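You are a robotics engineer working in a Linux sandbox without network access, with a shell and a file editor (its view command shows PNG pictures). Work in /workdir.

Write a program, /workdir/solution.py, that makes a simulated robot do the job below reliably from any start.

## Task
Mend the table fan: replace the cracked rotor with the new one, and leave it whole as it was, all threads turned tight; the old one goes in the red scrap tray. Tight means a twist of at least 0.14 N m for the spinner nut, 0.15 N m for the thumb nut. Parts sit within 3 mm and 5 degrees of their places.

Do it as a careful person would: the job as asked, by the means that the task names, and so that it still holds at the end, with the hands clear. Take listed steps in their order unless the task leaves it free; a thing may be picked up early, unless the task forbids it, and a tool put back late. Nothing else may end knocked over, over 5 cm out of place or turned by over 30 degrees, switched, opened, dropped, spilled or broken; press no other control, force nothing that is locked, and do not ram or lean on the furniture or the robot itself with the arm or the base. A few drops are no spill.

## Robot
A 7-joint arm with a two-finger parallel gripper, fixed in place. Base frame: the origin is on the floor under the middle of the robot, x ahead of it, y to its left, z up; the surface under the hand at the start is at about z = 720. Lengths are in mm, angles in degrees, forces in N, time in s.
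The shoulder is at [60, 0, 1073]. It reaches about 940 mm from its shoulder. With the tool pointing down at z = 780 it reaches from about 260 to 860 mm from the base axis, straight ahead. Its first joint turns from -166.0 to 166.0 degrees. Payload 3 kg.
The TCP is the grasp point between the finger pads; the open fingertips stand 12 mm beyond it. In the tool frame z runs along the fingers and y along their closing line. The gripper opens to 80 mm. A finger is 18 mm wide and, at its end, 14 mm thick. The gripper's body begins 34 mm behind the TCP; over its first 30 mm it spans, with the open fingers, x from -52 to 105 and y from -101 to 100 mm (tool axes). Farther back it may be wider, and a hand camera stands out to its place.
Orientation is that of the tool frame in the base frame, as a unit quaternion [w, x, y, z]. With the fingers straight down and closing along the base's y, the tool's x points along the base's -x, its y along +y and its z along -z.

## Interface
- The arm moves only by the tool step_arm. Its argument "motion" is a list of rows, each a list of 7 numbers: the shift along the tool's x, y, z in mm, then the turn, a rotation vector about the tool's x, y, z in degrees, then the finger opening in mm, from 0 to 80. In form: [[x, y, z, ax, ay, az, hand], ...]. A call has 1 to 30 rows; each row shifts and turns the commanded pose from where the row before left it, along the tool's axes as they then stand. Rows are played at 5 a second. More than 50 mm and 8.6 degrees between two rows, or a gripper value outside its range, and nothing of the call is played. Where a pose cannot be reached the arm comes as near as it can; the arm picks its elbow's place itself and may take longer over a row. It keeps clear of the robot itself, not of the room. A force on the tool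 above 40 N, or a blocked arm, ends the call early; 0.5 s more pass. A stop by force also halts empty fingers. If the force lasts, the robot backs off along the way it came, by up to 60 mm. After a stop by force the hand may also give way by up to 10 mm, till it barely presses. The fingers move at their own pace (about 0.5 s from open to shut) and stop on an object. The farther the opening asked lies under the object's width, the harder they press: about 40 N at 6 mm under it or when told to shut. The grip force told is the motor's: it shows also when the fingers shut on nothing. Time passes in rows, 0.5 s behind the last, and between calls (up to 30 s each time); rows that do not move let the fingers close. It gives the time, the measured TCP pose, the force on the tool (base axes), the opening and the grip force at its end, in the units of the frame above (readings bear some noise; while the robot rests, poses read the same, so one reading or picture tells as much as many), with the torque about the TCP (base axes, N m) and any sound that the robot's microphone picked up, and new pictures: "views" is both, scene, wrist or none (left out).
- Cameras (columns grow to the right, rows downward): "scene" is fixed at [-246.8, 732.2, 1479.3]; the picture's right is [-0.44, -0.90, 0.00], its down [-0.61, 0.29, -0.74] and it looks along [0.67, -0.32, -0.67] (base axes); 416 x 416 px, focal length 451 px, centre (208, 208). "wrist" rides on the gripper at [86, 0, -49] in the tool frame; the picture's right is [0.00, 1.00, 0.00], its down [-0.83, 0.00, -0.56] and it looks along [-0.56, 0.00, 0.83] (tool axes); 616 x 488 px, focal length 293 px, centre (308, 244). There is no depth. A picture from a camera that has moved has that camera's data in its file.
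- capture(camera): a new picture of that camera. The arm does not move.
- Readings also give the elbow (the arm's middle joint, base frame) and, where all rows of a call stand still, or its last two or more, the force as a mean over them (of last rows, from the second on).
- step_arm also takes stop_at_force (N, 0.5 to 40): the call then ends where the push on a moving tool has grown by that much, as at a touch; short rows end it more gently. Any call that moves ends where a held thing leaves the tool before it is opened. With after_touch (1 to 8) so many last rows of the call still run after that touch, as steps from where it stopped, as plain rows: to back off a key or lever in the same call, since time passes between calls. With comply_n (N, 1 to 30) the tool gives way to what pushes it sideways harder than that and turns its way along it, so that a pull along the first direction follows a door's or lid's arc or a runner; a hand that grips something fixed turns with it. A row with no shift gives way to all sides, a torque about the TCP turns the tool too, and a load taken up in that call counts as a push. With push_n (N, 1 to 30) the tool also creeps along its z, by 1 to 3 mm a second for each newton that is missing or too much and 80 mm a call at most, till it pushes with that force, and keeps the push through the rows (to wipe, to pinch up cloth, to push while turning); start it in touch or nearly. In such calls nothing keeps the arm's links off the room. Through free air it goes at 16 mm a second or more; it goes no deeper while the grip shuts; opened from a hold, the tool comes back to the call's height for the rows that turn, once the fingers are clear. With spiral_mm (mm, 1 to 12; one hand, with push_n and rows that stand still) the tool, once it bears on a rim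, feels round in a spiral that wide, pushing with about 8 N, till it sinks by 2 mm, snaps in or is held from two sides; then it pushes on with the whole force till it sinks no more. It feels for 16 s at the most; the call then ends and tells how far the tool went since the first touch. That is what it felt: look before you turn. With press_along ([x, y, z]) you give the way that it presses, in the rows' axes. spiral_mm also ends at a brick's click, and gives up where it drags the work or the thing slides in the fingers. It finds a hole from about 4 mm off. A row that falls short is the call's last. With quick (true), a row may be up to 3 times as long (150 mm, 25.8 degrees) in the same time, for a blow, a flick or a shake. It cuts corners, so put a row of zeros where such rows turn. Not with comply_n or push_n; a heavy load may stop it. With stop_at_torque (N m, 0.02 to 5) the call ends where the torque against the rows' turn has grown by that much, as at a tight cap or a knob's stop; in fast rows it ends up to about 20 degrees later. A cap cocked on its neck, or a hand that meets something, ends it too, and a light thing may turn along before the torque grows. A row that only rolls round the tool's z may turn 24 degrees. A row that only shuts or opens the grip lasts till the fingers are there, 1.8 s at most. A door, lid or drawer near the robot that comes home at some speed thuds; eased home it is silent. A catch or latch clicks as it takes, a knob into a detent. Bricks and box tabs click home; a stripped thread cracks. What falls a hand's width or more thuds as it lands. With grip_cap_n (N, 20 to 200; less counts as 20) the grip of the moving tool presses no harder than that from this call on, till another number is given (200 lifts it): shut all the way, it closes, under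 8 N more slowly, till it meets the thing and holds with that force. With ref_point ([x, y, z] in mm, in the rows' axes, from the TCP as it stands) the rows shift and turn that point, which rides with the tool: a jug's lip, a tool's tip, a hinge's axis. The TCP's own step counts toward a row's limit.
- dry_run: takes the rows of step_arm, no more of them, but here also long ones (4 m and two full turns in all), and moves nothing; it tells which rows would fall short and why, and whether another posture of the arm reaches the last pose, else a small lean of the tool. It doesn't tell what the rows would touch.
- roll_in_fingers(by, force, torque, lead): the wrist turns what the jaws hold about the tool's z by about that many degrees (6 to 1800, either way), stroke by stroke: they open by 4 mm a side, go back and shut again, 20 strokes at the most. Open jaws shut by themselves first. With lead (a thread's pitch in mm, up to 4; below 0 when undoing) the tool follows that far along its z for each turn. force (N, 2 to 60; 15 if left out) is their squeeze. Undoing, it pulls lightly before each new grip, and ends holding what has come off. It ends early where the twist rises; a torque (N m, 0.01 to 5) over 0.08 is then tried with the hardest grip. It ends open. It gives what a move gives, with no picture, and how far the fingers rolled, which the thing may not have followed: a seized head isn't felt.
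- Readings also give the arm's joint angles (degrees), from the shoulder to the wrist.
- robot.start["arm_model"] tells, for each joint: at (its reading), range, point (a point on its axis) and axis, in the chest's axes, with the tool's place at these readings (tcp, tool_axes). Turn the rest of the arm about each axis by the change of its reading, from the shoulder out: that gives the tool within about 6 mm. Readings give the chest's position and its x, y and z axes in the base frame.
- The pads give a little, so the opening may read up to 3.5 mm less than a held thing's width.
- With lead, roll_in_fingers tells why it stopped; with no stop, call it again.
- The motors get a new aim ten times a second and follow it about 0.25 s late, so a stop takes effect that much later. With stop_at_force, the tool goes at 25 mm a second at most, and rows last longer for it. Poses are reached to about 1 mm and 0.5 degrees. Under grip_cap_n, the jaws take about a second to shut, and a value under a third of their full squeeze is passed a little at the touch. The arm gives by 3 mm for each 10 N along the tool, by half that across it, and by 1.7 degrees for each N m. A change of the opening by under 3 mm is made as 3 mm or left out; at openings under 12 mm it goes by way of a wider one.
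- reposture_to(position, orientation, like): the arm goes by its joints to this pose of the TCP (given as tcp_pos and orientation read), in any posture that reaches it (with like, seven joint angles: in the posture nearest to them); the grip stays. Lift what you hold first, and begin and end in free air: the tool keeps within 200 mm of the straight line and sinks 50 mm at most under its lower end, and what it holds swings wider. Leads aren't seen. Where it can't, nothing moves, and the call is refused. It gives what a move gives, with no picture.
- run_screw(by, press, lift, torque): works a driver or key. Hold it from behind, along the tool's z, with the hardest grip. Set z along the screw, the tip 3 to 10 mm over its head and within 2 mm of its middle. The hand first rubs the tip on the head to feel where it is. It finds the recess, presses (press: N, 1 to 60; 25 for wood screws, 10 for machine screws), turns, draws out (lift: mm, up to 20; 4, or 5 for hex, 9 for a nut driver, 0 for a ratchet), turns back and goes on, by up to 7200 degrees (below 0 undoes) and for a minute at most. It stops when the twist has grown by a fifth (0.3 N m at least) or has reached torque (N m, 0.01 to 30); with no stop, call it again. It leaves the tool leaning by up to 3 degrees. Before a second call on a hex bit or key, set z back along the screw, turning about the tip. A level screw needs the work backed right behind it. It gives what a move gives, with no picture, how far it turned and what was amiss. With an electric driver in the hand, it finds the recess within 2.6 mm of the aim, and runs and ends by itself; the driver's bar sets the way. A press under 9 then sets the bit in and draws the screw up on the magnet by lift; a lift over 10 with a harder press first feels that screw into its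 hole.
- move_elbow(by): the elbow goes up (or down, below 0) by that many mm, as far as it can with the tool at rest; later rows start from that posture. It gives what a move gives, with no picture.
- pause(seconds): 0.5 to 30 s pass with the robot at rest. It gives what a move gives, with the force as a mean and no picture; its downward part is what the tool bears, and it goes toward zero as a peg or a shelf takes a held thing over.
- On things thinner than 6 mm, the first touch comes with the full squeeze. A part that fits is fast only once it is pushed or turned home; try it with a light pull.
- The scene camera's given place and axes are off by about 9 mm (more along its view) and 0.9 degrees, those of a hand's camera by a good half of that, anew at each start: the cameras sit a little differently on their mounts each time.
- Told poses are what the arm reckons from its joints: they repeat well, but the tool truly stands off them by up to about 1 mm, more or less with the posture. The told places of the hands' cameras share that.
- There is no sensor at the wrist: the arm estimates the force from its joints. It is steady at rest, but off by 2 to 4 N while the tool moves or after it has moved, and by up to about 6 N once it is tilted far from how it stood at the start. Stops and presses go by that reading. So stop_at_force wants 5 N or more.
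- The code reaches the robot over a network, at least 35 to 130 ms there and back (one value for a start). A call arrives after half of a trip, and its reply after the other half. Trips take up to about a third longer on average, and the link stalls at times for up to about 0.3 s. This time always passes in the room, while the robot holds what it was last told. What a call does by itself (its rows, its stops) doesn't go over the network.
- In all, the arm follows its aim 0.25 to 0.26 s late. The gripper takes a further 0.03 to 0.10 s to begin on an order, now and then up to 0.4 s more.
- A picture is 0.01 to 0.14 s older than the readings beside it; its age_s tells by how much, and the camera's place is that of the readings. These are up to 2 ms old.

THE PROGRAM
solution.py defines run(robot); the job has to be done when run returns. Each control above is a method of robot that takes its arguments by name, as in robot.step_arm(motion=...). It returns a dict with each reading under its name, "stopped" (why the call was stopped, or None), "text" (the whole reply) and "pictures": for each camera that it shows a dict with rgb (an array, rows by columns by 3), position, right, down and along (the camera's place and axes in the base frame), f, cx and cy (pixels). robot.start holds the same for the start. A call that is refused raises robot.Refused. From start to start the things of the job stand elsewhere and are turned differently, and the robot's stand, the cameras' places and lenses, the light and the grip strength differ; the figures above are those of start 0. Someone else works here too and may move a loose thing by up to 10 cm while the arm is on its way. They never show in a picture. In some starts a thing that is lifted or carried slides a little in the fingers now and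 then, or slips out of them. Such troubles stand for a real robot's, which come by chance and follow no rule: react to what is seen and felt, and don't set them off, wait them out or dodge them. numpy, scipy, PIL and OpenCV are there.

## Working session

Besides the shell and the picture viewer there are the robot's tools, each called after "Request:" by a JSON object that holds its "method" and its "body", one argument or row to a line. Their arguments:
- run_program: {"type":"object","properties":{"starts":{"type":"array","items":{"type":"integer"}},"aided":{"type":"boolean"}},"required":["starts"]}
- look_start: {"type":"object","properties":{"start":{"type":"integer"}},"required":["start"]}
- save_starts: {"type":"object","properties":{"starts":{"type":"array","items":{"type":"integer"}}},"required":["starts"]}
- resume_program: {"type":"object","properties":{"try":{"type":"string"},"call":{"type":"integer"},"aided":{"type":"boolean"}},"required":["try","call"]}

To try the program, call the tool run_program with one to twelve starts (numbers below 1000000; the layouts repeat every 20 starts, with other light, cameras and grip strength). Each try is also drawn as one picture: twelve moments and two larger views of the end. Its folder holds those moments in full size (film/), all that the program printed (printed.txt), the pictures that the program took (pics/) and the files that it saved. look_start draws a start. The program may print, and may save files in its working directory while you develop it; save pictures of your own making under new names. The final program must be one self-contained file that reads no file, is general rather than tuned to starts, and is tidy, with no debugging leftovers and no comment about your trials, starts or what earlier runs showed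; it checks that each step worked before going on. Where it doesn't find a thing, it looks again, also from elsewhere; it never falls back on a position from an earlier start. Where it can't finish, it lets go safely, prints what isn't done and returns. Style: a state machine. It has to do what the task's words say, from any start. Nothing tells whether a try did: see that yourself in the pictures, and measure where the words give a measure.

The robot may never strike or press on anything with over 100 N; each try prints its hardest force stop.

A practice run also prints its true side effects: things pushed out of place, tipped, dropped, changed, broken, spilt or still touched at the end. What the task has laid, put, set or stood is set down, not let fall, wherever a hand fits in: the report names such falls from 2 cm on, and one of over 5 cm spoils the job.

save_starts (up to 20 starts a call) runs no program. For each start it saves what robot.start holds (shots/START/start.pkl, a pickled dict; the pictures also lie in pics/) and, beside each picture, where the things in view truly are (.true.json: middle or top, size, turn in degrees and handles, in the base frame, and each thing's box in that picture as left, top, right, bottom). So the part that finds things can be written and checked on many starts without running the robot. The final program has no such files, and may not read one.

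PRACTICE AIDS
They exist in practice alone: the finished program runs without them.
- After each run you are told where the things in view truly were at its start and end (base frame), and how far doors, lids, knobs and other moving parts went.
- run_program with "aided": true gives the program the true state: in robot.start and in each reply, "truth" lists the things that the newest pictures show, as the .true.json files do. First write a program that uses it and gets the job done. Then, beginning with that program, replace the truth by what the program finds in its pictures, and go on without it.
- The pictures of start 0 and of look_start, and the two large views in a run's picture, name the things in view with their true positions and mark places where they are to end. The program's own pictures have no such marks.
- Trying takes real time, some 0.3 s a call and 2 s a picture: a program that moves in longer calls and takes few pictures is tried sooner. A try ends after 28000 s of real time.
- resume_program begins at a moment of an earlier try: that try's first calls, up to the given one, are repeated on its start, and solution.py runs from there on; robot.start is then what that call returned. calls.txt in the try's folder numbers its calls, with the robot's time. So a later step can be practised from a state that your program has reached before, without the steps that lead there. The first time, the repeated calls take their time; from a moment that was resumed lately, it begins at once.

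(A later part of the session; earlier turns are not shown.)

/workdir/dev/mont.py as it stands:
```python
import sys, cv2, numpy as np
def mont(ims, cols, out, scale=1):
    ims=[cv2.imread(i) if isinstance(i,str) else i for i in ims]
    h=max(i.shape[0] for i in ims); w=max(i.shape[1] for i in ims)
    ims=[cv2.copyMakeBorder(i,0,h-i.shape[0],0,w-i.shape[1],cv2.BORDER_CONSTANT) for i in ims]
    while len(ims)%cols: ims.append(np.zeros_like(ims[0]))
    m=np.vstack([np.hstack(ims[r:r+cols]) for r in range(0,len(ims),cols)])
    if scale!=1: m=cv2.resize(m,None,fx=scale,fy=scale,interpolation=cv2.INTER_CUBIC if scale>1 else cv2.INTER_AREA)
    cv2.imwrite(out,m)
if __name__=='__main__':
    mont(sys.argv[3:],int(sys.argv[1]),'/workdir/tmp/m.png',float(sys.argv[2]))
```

Request:
{"method": "run_program", "body": {
  "starts": [7,13,1,9,14,17],
  "aided": true
}}

```text
start 7: the program crashed; ended at 608 s after 264 calls; force stops 0; side effects: none; picture: runs/007_start7/film.png
truly, at the start (base frame, mm): new rotor middle [56.0, 686.0, 739.0], turned -171.0 degrees; front grille middle [316.0, 415.0, 875.0], turned -45.0 degrees; spinner nut middle [308.0, 407.0, 856.0], turned -45.0 degrees; thumb nut middle [388.0, 487.0, 867.0], turned -45.0 degrees; thumb nut middle [197.0, 436.0, 867.0], turned -45.0 degrees; thumb nut middle [337.0, 296.0, 867.0], turned -45.0 degrees; cracked rotor middle [312.0, 408.0, 827.0], turned -45.0 degrees; fan scrap top [494.0, 199.0, 724.0], turned -28.0 degrees; teal table fan middle [316.0, 415.0, 794.0], turned -45.0 degrees; red scrap tray middle [494.0, 199.0, 737.0], turned -28.0 degrees; leaflet middle [554.0, 614.0, 853.0], turned -45.0 degrees
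truly, at the end (base frame, mm): new rotor middle [303.0, 404.0, 827.0], turned 170.0 degrees; front grille middle [313.0, 415.0, 875.0], turned -44.0 degrees; spinner nut middle [306.0, 407.0, 856.0], turned 57.0 degrees; thumb nut middle [-72.0, 664.0, 728.0], turned -51.0 degrees; thumb nut middle [-34.0, 646.0, 728.0], turned 174.0 degrees; teal table fan middle [314.0, 416.0, 794.0], turned -44.0 degrees; leaflet middle [554.0, 614.0, 853.0], turned -45.0 degrees; red scrap tray middle [494.0, 200.0, 737.0], turned -28.0 degrees
: 'front grille', 'centre': [79.0, 489.0, 740.0], 'size': [219.0, 227.0, 40.0], 'yaw': -44.0, 'tilt': 0, 'foot_top_z': [720.0, 760.0], 'handles': [[71.0, 481.0, 752.0]]}
got rt2285 t575.8 p[71.5, 481.5, 757.7] F[-1.1, 1.0, 1.3] Tz-0.01 w41.8 ff41.1 j62  [79.0, 489.0, 740.0] y-44.0 t0
STOP stopped in row 4: the force on the tool changed by as much as was asked; the commanded pose now lies on the row's line, as far along as the tool got
touch grille rt2319 t585.3 p[306.2, 407.4, 892.4] F[-1.1, -0.3, 1.5] Tz-0.06 w41.8 ff40.6 j16 stopped in row 4: the force on the tool changed by as much as was asked; the commanded pose now lies on the row's line, as far along as the tool got 
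 rt2320 t585.3 p[306.2, 407.4, 892.4] F[-1.1, -0.3, 1.5] Tz-0.06 w41.8 ff40.6 j16 stopped in row 4: the force on the tool changed by as much as was asked; the commanded pose now lies on the row's line, as far along as the tool got [313.0, 415.0, 875.0] y-44.0 t0
 rt2327 t587.5 p[306.0, 406.8, 940.1] F[0.0, -0.8, 0.3] Tz0.08 w59.7 ff0.0 j14  [313.0, 415.0, 875.0] y-44.0 t0
got rt2347 t596.5 p[-56.8, 593.5, 735.9] F[-0.2, 0.2, 2.1] Tz-0.06 w0.0 ff31.6 j62  [-34.0, 646.0, 728.0] y174.0 t0
touch nut0 rt2374 t606.3 p[195.1, 434.3, 880.2] F[-0.7, -2.0, 6.6] Tz0.02 w0.0 ff31.6 j-136  
 rt2376 t606.3 p[195.1, 434.3, 880.2] F[-0.7, -2.0, 6.6] Tz0.02 w0.0 ff31.6 j-136  [-34.0, 646.0, 728.0] y174.0 t0
Traceback (most recent call last):
  File "solution.py", line 157, in run
    strokes(x, p, max(881.5, t['foot_top_z'][1]+5.5), 96, 3, 15, 30, 1, push=var%2*.7, stop_at_torque=.25); x.say(f'in{k}', 'thumb nut'); p = .5*p + .5*nutxy(x, p)
    ~~~~~~~^^^^^^^^^^^^^^^^^^^^^^^^^^^^^^^^^^^^^^^^^^^^^^^^^^^^^^^^^^^^^^^^^^^^^^^^^^^^^^^^^^^^^^^^^^^^^^^
  File "solution.py", line 70, in strokes
    return x.step(rows, **kw)
           ~~~~~~^^^^^^^^^^^^
  File "solution.py", line 18, in step
    o = s.take(s.r.step_arm(motion=[[float(v) for v in r] for r in rows], **kw))
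               ~~~~~~~~~~~~^^^^^^^^^^^^^^^^^^^^^^^^^^^^^^^^^^^^^^^^^^^^^^^^^^^^
Refused: row 30 steps farther than a row can; nothing moved

start 13: the program crashed; ended at 730 s after 307 calls; force stops 1, the hardest at 40 N; side effects: fan nut3 on the floor; picture: runs/007_start13/film.png
truly, at the start (base frame, mm): new rotor middle [200.0, 596.0, 739.0], turned -51.0 degrees; front grille middle [422.0, 379.0, 875.0], turned -45.0 degrees; spinner nut middle [414.0, 371.0, 856.0], turned -45.0 degrees; thumb nut middle [494.0, 452.0, 867.0], turned -45.0 degrees; thumb nut middle [304.0, 401.0, 867.0], turned -45.0 degrees; thumb nut middle [443.0, 261.0, 867.0], turned -45.0 degrees; cracked rotor middle [418.0, 373.0, 827.0], turned -45.0 degrees; fan scrap top [576.0, 157.0, 724.0], turned -45.0 degrees; teal table fan middle [422.0, 380.0, 794.0], turned -45.0 degrees; red scrap tray middle [576.0, 157.0, 737.0], turned -45.0 degrees
truly, at the end (base frame, mm): new rotor middle [416.0, 368.0, 827.0], turned -70.0 degrees; front grille middle [420.0, 377.0, 875.0], turned -44.0 degrees; spinner nut middle [412.0, 368.0, 856.0], turned 57.0 degrees; thumb nut middle [141.0, 453.0, 728.0], turned -100.0 degrees; thumb nut middle [301.0, 396.0, 867.0], turned -44.0 degrees; cracked rotor middle [581.0, 157.0, 743.0], turned -94.0 degrees; fan scrap top [576.0, 157.0, 724.0], turned -45.0 degrees; teal table fan middle [420.0, 377.0, 794.0], turned -44.0 degrees; red scrap tray middle [576.0, 157.0, 737.0], turned -45.0 degrees; leaflet middle [660.0, 633.0, 853.0], turned -50.0 degrees
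e [302.0, 396.0, 869.0] y53.0 t0
in5 rt2704 t687.6 p[301.6, 395.5, 882.4] F[0.0, 1.6, -1.0] Tz0.07 w29.9 ff0.0 j-152  [302.0, 396.0, 868.0] y148.0 t0
in6 rt2752 t696.3 p[302.1, 396.2, 882.0] F[-2.4, 1.4, -0.8] Tz-0.01 w30.8 ff0.0 j-152  [302.0, 396.0, 868.0] y-133.0 t0
in7 rt2799 t704.9 p[302.2, 396.4, 881.8] F[-1.5, 2.0, -0.6] Tz-0.1 w29.9 ff0.1 j-152  [301.0, 396.0, 867.0] y-39.0 t0
in8 rt2806 t706.2 p[302.2, 395.9, 881.6] F[-0.4, 1.7, 3.4] Tz0.12 w20.9 ff19.9 j-143 stopped in row 3: the torque grew by the amount asked; the commanded pose is now the measured one [301.0, 396.0, 867.0] y-44.0 t0
got rt2838 t719.4 p[203.9, 461.5, 736.6] F[-2.3, 2.0, -0.7] Tz-0.02 w21.8 ff32.7 j39  [204.0, 461.0, 728.0] y-153.0 t0
STOP stopped in row 4: the force on the tool changed by as much as was asked; the commanded pose now lies on the row's line, as far along as the tool got
touch nut1 rt2868 t727.4 p[444.2, 258.1, 883.8] F[-2.7, 0.8, 2.8] Tz-0.02 w21.8 ff33.0 j-117 stopped in row 4: the force on the tool changed by as much as was asked; the commanded pose now lies on the row's line, as far along as the tool got 
 rt2869 t727.4 p[444.2, 258.1, 883.8] F[-2.7, 0.8, 2.8] Tz-0.02 w21.8 ff33.0 j-117 stopped in row 4: the force on the tool changed by as much as was asked; the commanded pose now lies on the row's line, as far along as the tool got [445.0, 258.0, 876.0] y-60.0 t0
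Traceback (most recent call last):
  File "solution.py", line 157, in run
    strokes(x, p, max(881.5, t['foot_top_z'][1]+5.5), 96, 3, 15, 30, 1, push=var%2*.7, stop_at_torque=.25); x.say(f'in{k}', 'thumb nut'); p = .5*p + .5*nutxy(x, p)
    ~~~~~~~^^^^^^^^^^^^^^^^^^^^^^^^^^^^^^^^^^^^^^^^^^^^^^^^^^^^^^^^^^^^^^^^^^^^^^^^^^^^^^^^^^^^^^^^^^^^^^^
  File "solution.py", line 70, in strokes
    return x.step(rows, **kw)
           ~~~~~~^^^^^^^^^^^^
  File "solution.py", line 18, in step
    o = s.take(s.r.step_arm(motion=[[float(v) for v in r] for r in rows], **kw))
               ~~~~~~~~~~~~^^^^^^^^^^^^^^^^^^^^^^^^^^^^^^^^^^^^^^^^^^^^^^^^^^^^
Refused: row 30 steps farther than a row can; nothing moved

start 1: the program crashed; ended at 110 s after 40 calls; force stops 1, the hardest at 40 N; side effects: none; picture: runs/007_start1/film.png
truly, at the start (base frame, mm): new rotor middle [32.0, 552.0, 739.0], turned 84.0 degrees; front grille middle [351.0, 379.0, 875.0], turned -45.0 degrees; spinner nut middle [343.0, 371.0, 856.0], turned -45.0 degrees; thumb nut middle [424.0, 452.0, 867.0], turned -45.0 degrees; thumb nut middle [233.0, 401.0, 867.0], turned -45.0 degrees; thumb nut middle [372.0, 261.0, 867.0], turned -45.0 degrees; cracked rotor middle [347.0, 373.0, 827.0], turned -45.0 degrees; fan scrap top [594.0, 158.0, 724.0], turned -40.0 degrees; teal table fan middle [351.0, 380.0, 794.0], turned -45.0 degrees; leaflet middle [503.0, 585.0, 853.0], turned -50.0 degrees
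truly, at the end (base frame, mm): new rotor middle [32.0, 552.0, 739.0], turned 84.0 degrees; front grille middle [352.0, 380.0, 875.0], turned -45.0 degrees; spinner nut middle [344.0, 372.0, 856.0], turned -45.0 degrees; thumb nut middle [424.0, 452.0, 867.0], turned -45.0 degrees; thumb nut middle [161.0, 488.0, 728.0], turned 174.0 degrees; thumb nut middle [373.0, 261.0, 867.0], turned -45.0 degrees; cracked rotor middle [348.0, 373.0, 827.0], turned -45.0 degrees; fan scrap top [594.0, 158.0, 724.0], turned -40.0 degrees; teal table fan middle [352.0, 380.0, 794.0], turned -45.0 degrees; red scrap tray middle [594.0, 158.0, 737.0], turned -40.0 degrees; leaflet middle [503.0, 585.0, 853.0], turned -50.0 degrees
] y51.0 t0
un3 rt255 t50.5 p[233.1, 401.4, 885.7] F[-0.2, 0.0, 0.5] Tz0.08 w30.6 ff0.0 j-49  [233.0, 401.0, 870.0] y-41.0 t0
un4 rt299 t59.1 p[233.1, 400.5, 886.1] F[-1.2, -0.6, -0.1] Tz0.09 w30.6 ff0.0 j-49  [232.0, 401.0, 871.0] y-125.0 t0
un5 rt344 t67.3 p[233.1, 400.2, 887.8] F[1.1, -0.2, -0.3] Tz0.02 w30.6 ff0.0 j-49  [232.0, 402.0, 871.0] y136.0 t0
un6 rt384 t75.7 p[232.0, 401.5, 888.1] F[0.9, 0.3, 0.5] Tz0.07 w29.9 ff0.1 j-49  [232.0, 401.0, 872.0] y38.0 t0
un7 rt423 t84.2 p[232.2, 400.7, 888.2] F[-1.1, -0.4, 0.7] Tz-0.14 w30.4 ff0.0 j-49  [232.0, 401.0, 873.0] y-51.0 t0
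un8 rt464 t92.8 p[231.5, 401.3, 888.7] F[-0.5, 0.1, 0.1] Tz0.12 w30.6 ff0.1 j-49  [232.0, 401.0, 873.0] y-129.0 t0
lift rt480 t95.8 p[231.8, 401.2, 900.7] F[0.0, -0.9, -2.2] Tz-0.06 w20.7 ff37.3 j-51  [232.0, 401.0, 888.0] y-129.0 t0
STOP stopped in row 5: the force on the tool passed its limit at 40 N (the readings are from after the stop); the commanded pose is now the measured one
STOP stopped in row 1: the force on the tool changed by as much as was asked; the commanded pose now lies on the row's line, as far along as the tool got
set nut0 rt511 t102.0 p[161.1, 487.9, 786.6] F[-0.4, 0.2, 0.1] Tz0.04 w20.7 ff37.3 j39 stopped in row 1: the force on the tool changed by as much as was asked; the commanded pose now lies on the row's line, as far along as the tool got 
down rt536 t109.9 p[374.1, 260.1, 878.9] F[-0.9, -0.4, 0.1] Tz0.24 w29.7 ff0.1 j-19  [373.0, 261.0, 867.0] y-45.0 t0
Traceback (most recent call last):
  File "solution.py", line 99, in run
    strokes(x, p, min(882.3+.7*k, 887), -96, 3, 15, 30, 1); x.say(f'un{k}', 'thumb nut'); p = .5*p + .5*nutxy(x, p)
    ~~~~~~~^^^^^^^^^^^^^^^^^^^^^^^^^^^^^^^^^^^^^^^^^^^^^^^
  File "solution.py", line 70, in strokes
    return x.step(rows, **kw)
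           ~~~~~~^^^^^^^^^^^^
  File "solution.py", line 18, in step
    o = s.take(s.r.step_arm(motion=[[float(v) for v in r] for r in rows], **kw))
               ~~~~~~~~~~~~^^^^^^^^^^^^^^^^^^^^^^^^^^^^^^^^^^^^^^^^^^^^^^^^^^^^
Refused: row 30 steps farther than a row can; nothing moved

start 9: the program crashed; ended at 109 s after 40 calls; force stops 1, the hardest at 40 N; side effects: none; picture: runs/007_start9/film.png
truly, at the start (base frame, mm): new rotor middle [129.0, 598.0, 739.0], turned 58.0 degrees; front grille middle [422.0, 379.0, 875.0], turned -45.0 degrees; spinner nut middle [414.0, 371.0, 856.0], turned -45.0 degrees; thumb nut middle [494.0, 452.0, 867.0], turned -45.0 degrees; thumb nut middle [304.0, 401.0, 867.0], turned -45.0 degrees; thumb nut middle [443.0, 261.0, 867.0], turned -45.0 degrees; cracked rotor middle [418.0, 373.0, 827.0], turned -45.0 degrees; fan scrap top [747.0, 235.0, 724.0], turned -27.0 degrees
truly, at the end (base frame, mm): new rotor middle [129.0, 598.0, 739.0], turned 58.0 degrees; front grille middle [421.0, 381.0, 875.0], turned -45.0 degrees; spinner nut middle [413.0, 373.0, 856.0], turned -45.0 degrees; thumb nut middle [494.0, 453.0, 867.0], turned -45.0 degrees; thumb nut middle [232.0, 491.0, 728.0], turned 114.0 degrees; thumb nut middle [442.0, 262.0, 867.0], turned -45.0 degrees; cracked rotor middle [417.0, 374.0, 827.0], turned -45.0 degrees; fan scrap top [747.0, 235.0, 724.0], turned -27.0 degrees; teal table fan middle [422.0, 381.0, 794.0], turned -45.0 degrees; red scrap tray middle [747.0, 235.0, 737.0], turned -27.0 degrees; leaflet middle [528.0, 657.0, 853.0], turned -44.0 degrees
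0, 869.0] y28.0 t0
un3 rt232 t50.4 p[303.3, 402.3, 885.6] F[-0.3, 0.9, 0.1] Tz-0.11 w29.8 ff0.1 j-55  [303.0, 403.0, 870.0] y-61.0 t0
un4 rt269 t58.5 p[303.2, 402.6, 886.9] F[-0.1, 0.7, 0.5] Tz0.02 w30.5 ff0.1 j-55  [303.0, 403.0, 871.0] y-163.0 t0
un5 rt309 t67.0 p[303.2, 402.7, 886.6] F[-0.1, -0.1, 0.3] Tz-0.08 w29.8 ff0.1 j-55  [303.0, 403.0, 871.0] y104.0 t0
un6 rt349 t75.5 p[303.1, 402.7, 888.1] F[0.5, -0.3, 0.6] Tz0.04 w30.5 ff0.1 j-55  [303.0, 403.0, 872.0] y5.0 t0
un7 rt388 t84.0 p[302.7, 402.6, 888.5] F[-0.3, 0.3, -0.4] Tz0.01 w30.2 ff0.0 j-56  [303.0, 403.0, 873.0] y-89.0 t0
un8 rt426 t92.4 p[302.6, 403.7, 889.2] F[0.8, 0.9, 0.5] Tz0.07 w30.0 ff0.0 j-55  [303.0, 402.0, 873.0] y171.0 t0
lift rt440 t95.3 p[302.7, 402.7, 900.0] F[1.1, 0.5, 0.7] Tz0.02 w21.8 ff41.5 j-57  [303.0, 403.0, 888.0] y171.0 t0
STOP stopped in row 5: the force on the tool passed its limit at 40 N (the readings are from after the stop); the commanded pose is now the measured one
STOP stopped in row 1: the force on the tool changed by as much as was asked; the commanded pose now lies on the row's line, as far along as the tool got
set nut0 rt468 t101.4 p[231.5, 490.3, 784.5] F[0.4, -0.8, 0.4] Tz0.02 w21.5 ff40.8 j24 stopped in row 1: the force on the tool changed by as much as was asked; the commanded pose now lies on the row's line, as far along as the tool got 
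down rt493 t108.9 p[443.2, 261.2, 879.7] F[0.8, -0.2, 0.9] Tz0.08 w29.5 ff0.0 j-22  [442.0, 262.0, 867.0] y-45.0 t0
Traceback (most recent call last):
  File "solution.py", line 99, in run
    strokes(x, p, min(882.3+.7*k, 887), -96, 3, 15, 30, 1); x.say(f'un{k}', 'thumb nut'); p = .5*p + .5*nutxy(x, p)
    ~~~~~~~^^^^^^^^^^^^^^^^^^^^^^^^^^^^^^^^^^^^^^^^^^^^^^^
  File "solution.py", line 70, in strokes
    return x.step(rows, **kw)
           ~~~~~~^^^^^^^^^^^^
  File "solution.py", line 18, in step
    o = s.take(s.r.step_arm(motion=[[float(v) for v in r] for r in rows], **kw))
               ~~~~~~~~~~~~^^^^^^^^^^^^^^^^^^^^^^^^^^^^^^^^^^^^^^^^^^^^^^^^^^^^
Refused: row 30 steps farther than a row can; nothing moved

start 14: the program crashed; ended at 114 s after 40 calls; force stops 1, the hardest at 40 N; side effects: none; picture: runs/007_start14/film.png
truly, at the start (base frame, mm): new rotor middle [106.0, 613.0, 739.0], turned 74.0 degrees; front grille middle [386.0, 415.0, 875.0], turned -45.0 degrees; spinner nut middle [378.0, 407.0, 856.0], turned -45.0 degrees; thumb nut middle [459.0, 487.0, 867.0], turned -45.0 degrees; thumb nut middle [268.0, 436.0, 867.0], turned -45.0 degrees; thumb nut middle [408.0, 296.0, 867.0], turned -45.0 degrees; cracked rotor middle [383.0, 408.0, 827.0], turned -45.0 degrees; fan scrap top [582.0, 165.0, 724.0], turned -34.0 degrees; red scrap tray middle [582.0, 165.0, 737.0], turned -34.0 degrees; teal table fan middle [387.0, 415.0, 794.0], turned -45.0 degrees
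truly, at the end (base frame, mm): new rotor middle [106.0, 613.0, 739.0], turned 74.0 degrees; front grille middle [383.0, 417.0, 875.0], turned -44.0 degrees; spinner nut middle [375.0, 409.0, 856.0], turned -44.0 degrees; thumb nut middle [455.0, 491.0, 867.0], turned -44.0 degrees; thumb nut middle [151.0, 432.0, 728.0], turned 128.0 degrees; thumb nut middle [406.0, 299.0, 867.0], turned -44.0 degrees; cracked rotor middle [380.0, 410.0, 827.0], turned -45.0 degrees; teal table fan middle [384.0, 418.0, 794.0], turned -44.0 degrees; red scrap tray middle [582.0, 165.0, 737.0], turned -34.0 degrees; leaflet middle [519.0, 715.0, 853.0], turned -59.0 degrees
7.0, 869.0] y55.0 t0
un3 rt258 t52.2 p[267.0, 436.2, 885.8] F[2.7, 0.2, -0.4] Tz-0.13 w30.4 ff0.0 j-47  [266.0, 437.0, 870.0] y-45.0 t0
un4 rt304 t60.8 p[266.9, 436.3, 886.8] F[1.6, 1.2, -1.8] Tz0.26 w30.4 ff0.1 j-46  [266.0, 437.0, 871.0] y-125.0 t0
un5 rt347 t69.1 p[266.6, 436.6, 887.5] F[0.1, 1.8, 0.8] Tz0.05 w29.7 ff0.0 j-46  [265.0, 437.0, 871.0] y130.0 t0
un6 rt391 t77.8 p[265.4, 437.4, 888.1] F[1.5, 0.6, 1.1] Tz0.0 w30.4 ff0.1 j-46  [265.0, 437.0, 872.0] y44.0 t0
un7 rt431 t85.8 p[265.6, 436.9, 887.9] F[0.8, -0.2, 1.0] Tz-0.03 w29.7 ff0.2 j-46  [265.0, 437.0, 873.0] y-49.0 t0
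un8 rt473 t94.5 p[265.2, 436.3, 888.8] F[0.7, 0.6, 0.4] Tz0.11 w30.4 ff0.2 j-47  [265.0, 437.0, 873.0] y-127.0 t0
lift rt492 t97.8 p[264.5, 436.7, 900.3] F[0.2, 1.0, -1.8] Tz0.03 w20.6 ff39.6 j-48  [265.0, 437.0, 888.0] y-129.0 t0
STOP stopped in row 5: the force on the tool passed its limit at 40 N (the readings are from after the stop); the commanded pose is now the measured one
STOP stopped in row 1: the force on the tool changed by as much as was asked; the commanded pose now lies on the row's line, as far along as the tool got
set nut0 rt532 t104.2 p[170.5, 466.7, 823.4] F[-0.8, 0.8, 2.4] Tz0.03 w20.3 ff38.9 j34 stopped in row 1: the force on the tool changed by as much as was asked; the commanded pose now lies on the row's line, as far along as the tool got 
down rt584 t113.9 p[406.8, 300.9, 879.2] F[2.3, 0.6, 1.1] Tz0.14 w30.4 ff0.0 j-14  [406.0, 299.0, 867.0] y-44.0 t0
Traceback (most recent call last):
  File "solution.py", line 99, in run
    strokes(x, p, min(882.3+.7*k, 887), -96, 3, 15, 30, 1); x.say(f'un{k}', 'thumb nut'); p = .5*p + .5*nutxy(x, p)
    ~~~~~~~^^^^^^^^^^^^^^^^^^^^^^^^^^^^^^^^^^^^^^^^^^^^^^^
  File "solution.py", line 70, in strokes
    return x.step(rows, **kw)
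           ~~~~~~^^^^^^^^^^^^
  File "solution.py", line 18, in step
    o = s.take(s.r.step_arm(motion=[[float(v) for v in r] for r in rows], **kw))
               ~~~~~~~~~~~~^^^^^^^^^^^^^^^^^^^^^^^^^^^^^^^^^^^^^^^^^^^^^^^^^^^^
Refused: row 30 steps farther than a row can; nothing moved

start 17: the program crashed; ended at 111 s after 40 calls; force stops 1, the hardest at 40 N; side effects: none; picture: runs/007_start17/film.png
truly, at the start (base frame, mm): new rotor middle [151.0, 611.0, 739.0], turned 94.0 degrees; front grille middle [422.0, 379.0, 875.0], turned -45.0 degrees; spinner nut middle [414.0, 371.0, 856.0], turned -45.0 degrees; thumb nut middle [494.0, 452.0, 867.0], turned -45.0 degrees; thumb nut middle [304.0, 401.0, 867.0], turned -45.0 degrees; thumb nut middle [443.0, 261.0, 867.0], turned -45.0 degrees; cracked rotor middle [418.0, 373.0, 827.0], turned -45.0 degrees; fan scrap top [669.0, 139.0, 724.0], turned -73.0 degrees; teal table fan middle [422.0, 380.0, 794.0], turned -45.0 degrees
truly, at the end (base frame, mm): front grille middle [421.0, 381.0, 875.0], turned -45.0 degrees; spinner nut middle [412.0, 373.0, 856.0], turned -45.0 degrees; thumb nut middle [493.0, 454.0, 867.0], turned -45.0 degrees; thumb nut middle [443.0, 263.0, 867.0], turned -45.0 degrees; cracked rotor middle [417.0, 374.0, 827.0], turned -45.0 degrees; fan scrap top [669.0, 139.0, 724.0], turned -73.0 degrees; teal table fan middle [421.0, 381.0, 794.0], turned -45.0 degrees; red scrap tray middle [669.0, 139.0, 737.0], turned -73.0 degrees; leaflet middle [576.0, 616.0, 853.0], turned -33.0 degrees
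42.0 t0
un3 rt247 t49.8 p[303.0, 401.1, 885.8] F[-0.2, 0.0, -0.7] Tz0.1 w29.7 ff0.1 j-57  [303.0, 401.0, 870.0] y-65.0 t0
un4 rt288 t58.4 p[303.0, 400.7, 886.6] F[-1.0, -0.8, 0.1] Tz0.06 w29.7 ff0.0 j-57  [302.0, 401.0, 871.0] y-159.0 t0
un5 rt328 t67.0 p[301.7, 400.5, 886.6] F[-0.7, -0.6, -0.3] Tz-0.05 w30.3 ff0.0 j-56  [302.0, 401.0, 871.0] y108.0 t0
un6 rt370 t75.5 p[302.5, 401.8, 887.7] F[-2.0, -0.3, 0.4] Tz0.0 w29.8 ff0.1 j-56  [302.0, 401.0, 872.0] y29.0 t0
un7 rt410 t83.7 p[302.2, 400.5, 888.7] F[-1.9, -0.1, 0.2] Tz-0.03 w29.5 ff0.0 j-56  [302.0, 402.0, 873.0] y-71.0 t0
un8 rt452 t91.9 p[301.9, 401.3, 888.5] F[-1.9, -0.5, 0.4] Tz0.15 w30.1 ff0.0 j-56  [302.0, 401.0, 873.0] y-170.0 t0
lift rt468 t94.9 p[302.0, 401.1, 900.8] F[-1.4, -0.1, -0.3] Tz-0.11 w20.6 ff37.1 j-57  [302.0, 401.0, 888.0] y-177.0 t0
STOP stopped in row 5: the force on the tool passed its limit at 40 N (the readings are from after the stop); the commanded pose is now the measured one
STOP stopped in row 1: the force on the tool changed by as much as was asked; the commanded pose now lies on the row's line, as far along as the tool got
set nut0 rt506 t101.3 p[231.0, 490.3, 785.3] F[-3.9, -0.1, 0.5] Tz0.03 w20.6 ff37.0 j22 stopped in row 1: the force on the tool changed by as much as was asked; the commanded pose now lies on the row's line, as far along as the tool got 
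down rt537 t110.8 p[444.2, 260.4, 878.1] F[-1.4, 0.0, 0.5] Tz0.2 w29.5 ff0.1 j-23  [443.0, 263.0, 867.0] y-45.0 t0
Traceback (most recent call last):
  File "solution.py", line 99, in run
    strokes(x, p, min(882.3+.7*k, 887), -96, 3, 15, 30, 1); x.say(f'un{k}', 'thumb nut'); p = .5*p + .5*nutxy(x, p)
    ~~~~~~~^^^^^^^^^^^^^^^^^^^^^^^^^^^^^^^^^^^^^^^^^^^^^^^
  File "solution.py", line 70, in strokes
    return x.step(rows, **kw)
           ~~~~~~^^^^^^^^^^^^
  File "solution.py", line 18, in step
    o = s.take(s.r.step_arm(motion=[[float(v) for v in r] for r in rows], **kw))
               ~~~~~~~~~~~~^^^^^^^^^^^^^^^^^^^^^^^^^^^^^^^^^^^^^^^^^^^^^^^^^^^^
Refused: row 30 steps farther than a row can; nothing moved
```

```bash
cd /workdir/runs; f(){ grep -v -e '^un[0-7]' -e '^STOP' $1/printed.txt | sed 's/stopped in row \([0-9]*\): the force on the tool changed[^[]*/ STOPF\1 /; s/stopped in row \([0-9]*\): the torque grew[^[]*/ STOPT\1 /; s/rt[0-9]* //; s/\.0\b//g; s/, /,/g' | grep -v -e '^  ' -e Traceback| cut -c1-150; }; f 007_start13 | sed -n '9,75p'; echo ======; f 007_start7 | grep -A26 '^touch spinner' | cut -c1-130
```

```text
lift t191.8 p[442.6,259.3,900.3] F[-3.1,2,-1.5] Tz-0.24 w21.6 ff33 j-22  [443,260,888] y-157 t0
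set nut1 t201.2 p[203.6,460.7,739.8] F[-0.7,2.2,1.1] Tz0.1 w21.6 ff33.3 j35  STOPF2 
down t209.9 p[491.4,450,881.3] F[-2.6,1.8,0.3] Tz0.09 w29.5 ff0 j57  [492,451,867] y-44 t0
un8 t285.9 p[492.8,452,888.9] F[-2.2,0.5,-1.7] Tz0.19 w29.9 ff0.1 j56  [493,452,873] y-164 t0
lift t289 p[492.8,450.6,900.8] F[-1,1.5,-1] Tz-0.14 w20.9 ff33.4 j55  [493,451,888] y-163 t0
set nut2 t295.5 p[140.8,452.6,740.3] F[-1.9,1.4,2.2] Tz0.18 w20.7 ff33.1 j46  STOPF1 
knob t306.8 p[414.7,370.4,893.1] F[-2.1,1.6,0.7] Tz0.03 w41.9 ff33.2 j6  [422,378,875] y-44 t0
up t308.2 p[414.3,370.1,912.3] F[-1.4,1.9,-1.6] Tz0.06 w41.9 ff33 j5  [422,378,894] y-44 t0
set grille t315.2 p[-13.7,679.3,762.3] F[-0.2,1.7,-1.8] Tz-0.04 w41.2 ff31.5 j68  STOPF1 
spin t328.6 p[413.9,369,865] F[-0.7,0.1,1.4] Tz0.03 w41.9 ff0.1 j-38  [414,369,856] y-44 t0
grip t330 p[413.8,369,865] F[-1,0.3,1.5] Tz0.01 w30.8 ff32.8 j-38  
try ccw t331.5 p[413.8,368.9,865] F[-1.6,2.8,0.2] Tz0.18 w30.8 ff33 j-52  STOPT3 [414,369,856] y-30 t0
 t331.5 p[413.8,368.9,865] F[-1.6,2.8,0.2] Tz0.18 w30.8 ff33 j-52  STOPT3 [419,371,827] y-45 t0
try ccw t334.1 p[413.8,369,865.2] F[-2,1.5,0.5] Tz0.11 w30.6 ff32.9 j-97  [414,369,856] y18 t0
sp0 t346.2 p[414.3,369.6,867.5] F[-1.6,1.8,-0.5] Tz0 w41.4 ff0.1 j96  [414,369,857] y-104 t0
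sp1 t351.6 p[414.1,368.9,868.9] F[-0.6,4,-0.2] Tz-0.04 w41 ff0 j97  [414,369,858] y129 t0
sp2 t357 p[414,368.8,870.3] F[-1.3,1.8,-0.5] Tz-0.09 w41.4 ff0 j97  [414,369,859] y3 t0
sp3 t362.4 p[414,369,871.3] F[-0.1,1.3,-0.9] Tz0.07 w40.9 ff0.1 j97  [414,369,859] y-127 t0
sp4 t367.7 p[413.9,368.7,872.2] F[-0.5,2.2,-0.7] Tz-0.21 w40.5 ff0.1 j97  [414,369,860] y108 t0
sp5 t373.1 p[414.5,368.6,873] F[0,1.1,0.5] Tz0.05 w40.9 ff0 j97  [414,369,861] y-22 t0
sp6 t378.3 p[413.8,368.8,872.8] F[-1.6,0.7,1.6] Tz0.06 w40.5 ff0 j97  [414,369,862] y-153 t0
sp7 t383.7 p[413.7,369.1,874.4] F[0.4,1.8,-1] Tz0.11 w40.5 ff0.1 j97  [414,369,863] y82 t0
sp8 t389 p[414.4,368.9,875.3] F[-1.2,1.6,-0.4] Tz-0.13 w40.9 ff0 j96  [414,369,863] y-44 t0
sp9 t394.6 p[413.9,369,876.2] F[-1.3,0.2,0.1] Tz-0.1 w40.5 ff0 j96  [415,369,863] y-167 t0
sp10 t400 p[413.8,368.6,875.8] F[-0.9,1.3,0.1] Tz0.05 w40.5 ff0.1 j97  [414,369,863] y65 t0
sp11 t405.4 p[413.4,369.1,876.6] F[0.4,1.5,1.2] Tz0.09 w40.5 ff0 j98  [415,369,863] y-61 t0
lift t411.6 p[413.8,368.9,895.3] F[-2.2,1,-1.9] Tz-0.06 w30.8 ff33.4 j-21  [414,369,883] y-61 t0
set spinner t418.1 p[99.4,495.9,741.4] F[-0.2,1.8,1.2] Tz-0.01 w30.8 ff33.3 j48  STOPF1 
old t429.9 p[414.2,370.1,847.4] F[-1.3,2.9,-0.3] Tz-0.01 w42.7 ff33 j-18  [419,371,827] y-45 t0
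oldup t433.2 p[413.9,370.4,910.4] F[-1,1,-2.5] Tz-0.18 w42.7 ff33 j-21  [418,371,890] y-45 t0
set old t440.8 p[577.4,159.8,762.9] F[0.2,0.9,0.2] Tz-0.04 w42.7 ff33.1 j-2  STOPF1 
new t467 p[196.4,594.7,759.3] F[0.1,1.5,0.3] Tz0.12 w41.9 ff33.6 j4  [201,596,739] y-51 t0
touch new t474 p[414.1,367.6,891.7] F[-2.4,1.7,0.8] Tz0.13 w41.9 ff32.5 j-20  
down t476.9 p[414.3,368.5,847.2] F[-0.2,2.7,0.4] Tz0.06 w41.8 ff33.1 j-18  STOPF2 [419,368,827] y-71 t0
on t478.7 p[413.3,368.3,884.6] F[-2.4,1.8,-2.7] Tz-0.18 w55.8 ff0.1 j-19  [419,368,827] y-71 t0
got t490 p[98.8,497.6,739] F[-1.3,0,-0.5] Tz-0.03 w30.8 ff32.9 j51  [98,497,730] y-72 t0
touch spinner t499.3 p[413.2,368.9,872.9] F[-2.1,1.1,1.3] Tz-0.08 w30.8 ff33.1 j-138  STOPF4 
in0 t502.4 p[413.5,370,872.6] F[-2.8,2.8,1] Tz-0.07 w31 ff26 j-74  STOPT5 [414,369,863] y-9 t0
in1 t507.1 p[414.2,369.1,873] F[0.4,3.8,-0.3] Tz-0.04 w31 ff26.1 j-129  STOPT3 [414,369,863] y-18 t0
in2 t514.6 p[413.3,369.3,873.5] F[-0.5,2.6,0.9] Tz-0.07 w40.7 ff0 j-138  [414,369,862] y105 t0
in3 t522.4 p[413.1,368.4,872.8] F[-2,1.8,1.1] Tz-0.06 w40.9 ff0 j-137  [414,369,861] y-133 t0
in4 t529.6 p[414.8,368.8,872.3] F[-2.3,1,0.2] Tz-0.1 w41.4 ff0 j-137  [414,369,861] y-2 t0
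in5 t536.6 p[414.5,369.2,870.8] F[-1.6,1.7,0.2] Tz-0.05 w40.9 ff0 j-136  [414,370,860] y120 t0
in6 t542.3 p[414,369.1,869.7] F[-1.1,1.5,-0.1] Tz0.06 w41.4 ff0.3 j-137  [414,370,859] y-117 t0
in7 t547.7 p[414,368.8,869.8] F[0.3,3,-0.4] Tz-0.09 w40.9 ff0 j-136  [414,370,858] y5 t0
in8 t549.4 p[414,369.1,869.7] F[-3,3,0.4] Tz-0.2 w30.4 ff25.9 j-120  STOPT3 [414,370,858] y-12 t0
in9 t558.9 p[414.4,369.2,869] F[-0.5,2,0.4] Tz-0.2 w40.9 ff0 j-136  [414,370,857] y110 t0
in10 t560.5 p[414.2,369,868.9] F[-3.1,0.8,0.9] Tz-0.05 w30.4 ff25.4 j-99  STOPT4 [414,370,857] y70 t0
in11 t570 p[414.4,368.6,868.1] F[-1.7,0,-0.7] Tz-0.01 w40.7 ff0.1 j-136  [414,370,856] y-167 t0
in12 t572.4 p[413.7,369.2,867.3] F[0.8,1.8,0.3] Tz-0.14 w31 ff26.2 j-6  STOPT8 [414,370,856] y71 t0
more t573.4 p[413.6,369.3,867.3] F[-1.7,1.5,0.7] Tz0.14 w30.8 ff32.6 j-0  [414,370,856] y65 t0
 t573.4 p[413.6,369.3,867.3] F[-1.7,1.5,0.7] Tz0.14 w30.8 ff32.6 j-0  [419,369,827] y-70 t0
more t574.3 p[413.7,369.2,867.3] F[-0.8,0.5,0.5] Tz0.19 w30.8 ff33 j5  [414,370,856] y59 t0
 t574.3 p[413.7,369.2,867.3] F[-0.8,0.5,0.5] Tz0.19 w30.8 ff33 j5  [419,369,827] y-70 t0
more t575.3 p[413.7,369.3,867.3] F[-1.5,1.9,1.8] Tz0.28 w30.8 ff32.6 j11  [414,370,856] y57 t0
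 t575.3 p[413.7,369.3,867.3] F[-1.5,1.9,1.8] Tz0.28 w30.8 ff32.6 j11  [419,369,827] y-70 t0
more t576.3 p[413.8,369.2,867.3] F[-0.5,0.7,1.4] Tz0.24 w30.4 ff31.6 j17  [414,370,856] y57 t0
 t576.3 p[413.8,369.2,867.3] F[-0.5,0.7,1.4] Tz0.24 w30.4 ff31.6 j17  [419,369,827] y-70 t0
more t577.3 p[413.7,369.3,867.3] F[-1.5,2.9,1] Tz0.13 w30.2 ff31.1 j22  [414,370,856] y57 t0
 t577.3 p[413.7,369.3,867.3] F[-1.5,2.9,1] Tz0.13 w30.2 ff31.1 j22  [419,369,827] y-70 t0
{'name': 'front grille','centre': [-7,688,740],'size': [219,227,40],'yaw': -40,'tilt': 0,'foot_top_z': [720,760],'handles': [[-14,679,752]]}
got t589.5 p[-15.2,676.6,757.1] F[-2.8,3.2,0.6] Tz0.09 w41.9 ff32.9 j62  [-6,687,740] y-40 t0
touch grille t599.2 p[413.8,369,903.7] F[-2.8,0.7,1.6] Tz0.05 w41.9 ff32.5 j6  STOPF2 
 t599.2 p[413.8,369,903.7] F[-2.8,0.7,1.6] Tz0.05 w41.9 ff32.5 j6  STOPF2 [424,379,887] y-44 t0
 t601.1 p[415.2,369.7,940.5] F[-2.4,1.9,0.5] Tz0.03 w59.9 ff0.1 j6  [422,378,875] y-44 t0
got t608.8 p[199.4,398.3,736.5] F[-1.8,0.7,2] Tz-0.08 w20.9 ff33 j30  [198,397,728] y173 t0
touch nut0 t618.3 p[304.1,398.1,887.1] F[-1.6,1.2,2.9] Tz0.26 w20.7 ff33.2 j-153  STOPF3 
======
touch spinner t500.3 p[306.1,407.1,873.4] F[-0.7,0.4,1.1] Tz-0.02 w30.8 ff41.1 j-128  STOPF4 
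in0 t508 p[306.1,406.8,873.9] F[-0.5,0.9,-1] Tz-0.01 w40.7 ff0.1 j-127  [306,407,863] y-179 t0
in1 t513.4 p[305.8,406.2,872.2] F[-1.3,0.6,1.6] Tz-0.07 w41.4 ff0.1 j-127  [306,407,862] y-54 t0
in2 t521.6 p[306.4,406.6,872.3] F[-1.9,1.8,1.8] Tz0.08 w41.4 ff0 j-128  [306,407,861] y72 t0
in3 t527 p[305.7,407.1,871.1] F[1.7,0.8,0.5] Tz0.03 w40.7 ff0 j-126  [306,407,860] y-162 t0
in4 t532.9 p[306.2,407.5,871] F[-1.3,-1,-0.8] Tz0.02 w40.7 ff0 j-127  [306,407,859] y-33 t0
in5 t539.1 p[306.1,407.3,870.1] F[-0.1,-2,0.1] Tz-0.05 w40.7 ff0 j-128  [306,407,859] y97 t0
in6 t544.9 p[306.1,407.1,868.7] F[0.1,-0.7,-1.5] Tz0.01 w40.7 ff0 j-127  [306,407,858] y-140 t0
in7 t551.9 p[306.4,407,867.9] F[0.3,-0.7,-0.2] Tz0.08 w40.7 ff0.1 j-128  [306,407,857] y-18 t0
in8 t557.1 p[305.8,406.7,866.7] F[-0.6,-0.2,2.8] Tz-0.04 w41.4 ff0 j-126  [306,407,856] y112 t0
in9 t558.9 p[305.9,407.1,866.8] F[1,2.7,0.8] Tz-0.12 w30.8 ff33.8 j-68  STOPT5 [306,407,856] y74 t0
more t559.9 p[305.9,407.1,866.8] F[0.7,1.2,0.4] Tz0.16 w30.8 ff33.6 j-62  [306,407,856] y68 t0
 t559.9 p[305.9,407.1,866.8] F[0.7,1.2,0.4] Tz0.16 w30.8 ff33.6 j-62  [303,404,827] y170 t0
more t560.9 p[305.9,407.1,866.8] F[-1.1,-0.8,0.9] Tz0.32 w30.8 ff33.5 j-56  [306,407,856] y62 t0
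 t560.9 p[305.9,407.1,866.8] F[-1.1,-0.8,0.9] Tz0.32 w30.8 ff33.5 j-56  [303,404,827] y170 t0
more t561.9 p[305.9,407.1,866.8] F[-1.5,-1.4,1.2] Tz0.38 w30.8 ff33.5 j-51  [306,407,856] y57 t0
 t561.9 p[305.9,407.1,866.8] F[-1.5,-1.4,1.2] Tz0.38 w30.8 ff33.5 j-51  [303,404,827] y170 t0
more t562.9 p[305.9,407.2,866.8] F[-0.8,-0.5,0.9] Tz0.26 w30.8 ff33.3 j-45  [306,407,856] y57 t0
 t562.9 p[305.9,407.2,866.8] F[-0.8,-0.5,0.9] Tz0.26 w30.8 ff33.3 j-45  [303,404,827] y170 t0
more t564.4 p[306.1,407.3,866.9] F[-0.6,-0.6,2.3] Tz0.3 w30.4 ff40 j-39  [306,407,856] y57 t0
 t564.4 p[306.1,407.3,866.9] F[-0.6,-0.6,2.3] Tz0.3 w30.4 ff40 j-39  [303,404,827] y170 t0
{'name': 'front grille','centre': [79,489,740],'size': [219,227,40],'yaw': -44,'tilt': 0,'foot_top_z': [720,760],'handles': [[71,4
got t575.8 p[71.5,481.5,757.7] F[-1.1,1,1.3] Tz-0.01 w41.8 ff41.1 j62  [79,489,740] y-44 t0
touch grille t585.3 p[306.2,407.4,892.4] F[-1.1,-0.3,1.5] Tz-0.06 w41.8 ff40.6 j16  STOPF4 
 t585.3 p[306.2,407.4,892.4] F[-1.1,-0.3,1.5] Tz-0.06 w41.8 ff40.6 j16  STOPF4 [313,415,875] y-44 t0
 t587.5 p[306,406.8,940.1] F[0,-0.8,0.3] Tz0.08 w59.7 ff0 j14  [313,415,875] y-44 t0
got t596.5 p[-56.8,593.5,735.9] F[-0.2,0.2,2.1] Tz-0.06 w0 ff31.6 j62  [-34,646,728] y174 t0
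```

```bash
cd /workdir/runs; python3 ../dev/mont.py 3 0.8 007_start9/x_over_nut0.png 007_start14/x_over_nut0.png 007_start9/film/10* 007_start14/film/10* 007_start14/film/09* 007_start13/film/11*; ls 007_start14/film; grep -n STOP 007_start13/printed.txt | grep 40; head -2 007_start9/printed.txt;  head -2 007_start14/printed.txt
```

```text
00_0s.png
01_6s.png
02_18s.png
03_26s.png
04_44s.png
05_52s.png
06_69s.png
07_78s.png
08_95s.png
09_101s.png
10_114s.png
11_114s.png
27:STOP stopped in row 5: the force on the tool passed its limit at 40 N (the readings are from after the stop); the commanded pose is now the measured one
grille [671.75144213 -35.35533906] 4.921176768560201
[array([233.34523779, 487.90367902]), array([523.25901808, 183.84776311]), array([438.40620434, 155.56349186]), array([197.98989873, 395.97979746])]
grille [-77.78174593 714.177849  ] 0.5060966544099301
[array([169.70562748, 466.69047558]), array([629.32503526, -21.21320344]), array([742.46212025,  49.49747468]), array([6.92964646e+02, 1.33226763e-14])]
```

View /workdir/tmp/m.png

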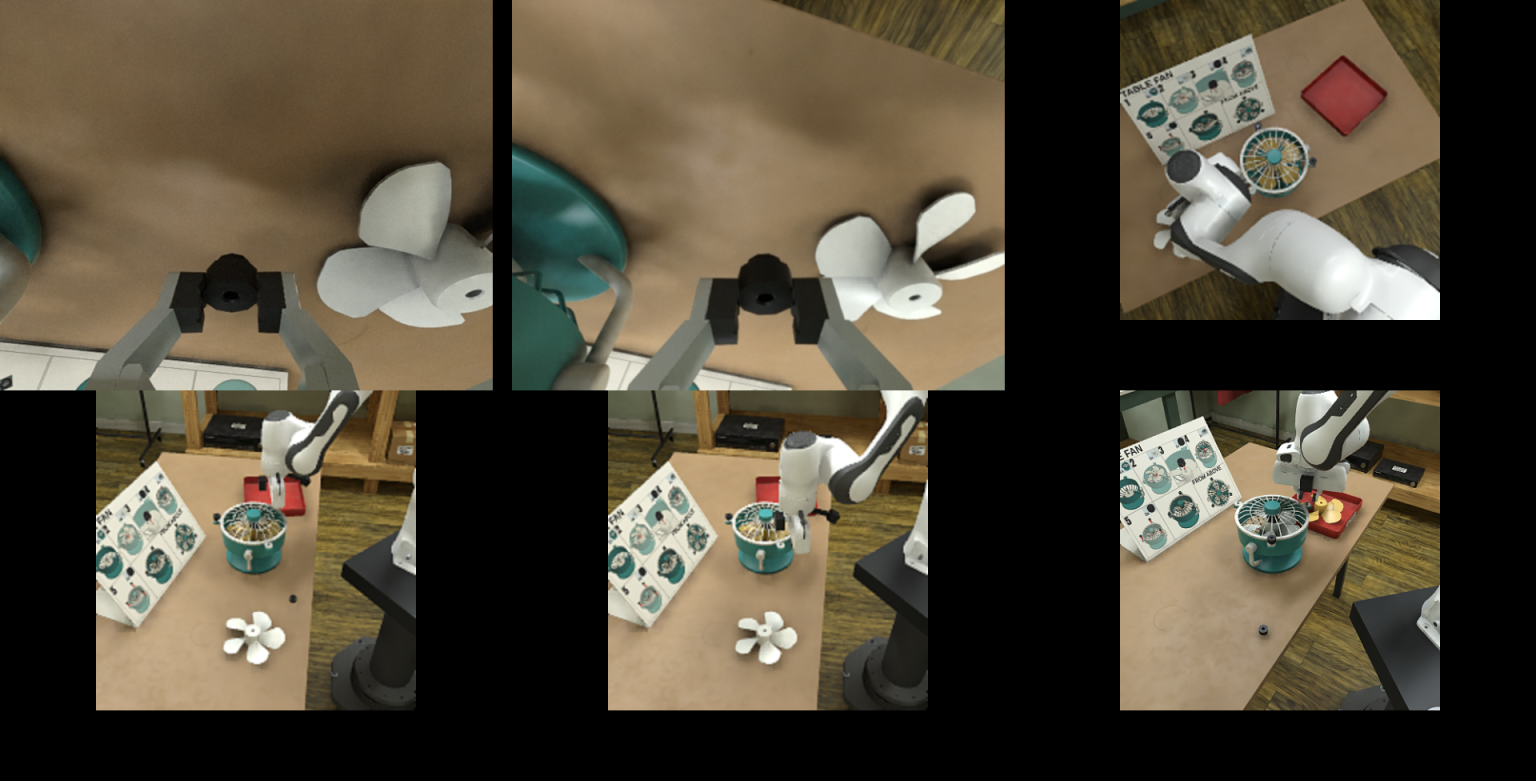

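```bash
cd /workdir/runs/007_start13; python3 ../../dev/mont.py 4 0.8 x_nonuts.png x_knob.png x_gup.png x_over_grille.png x_open0.png x_open2.png x_splift.png x_old1.png x_old3.png x_put_old.png x_shaft0.png x_shaft2.png x_above_new.png x_above2_new.png x_newon.png x_above_spinner.png
```

```text
(no output)
```

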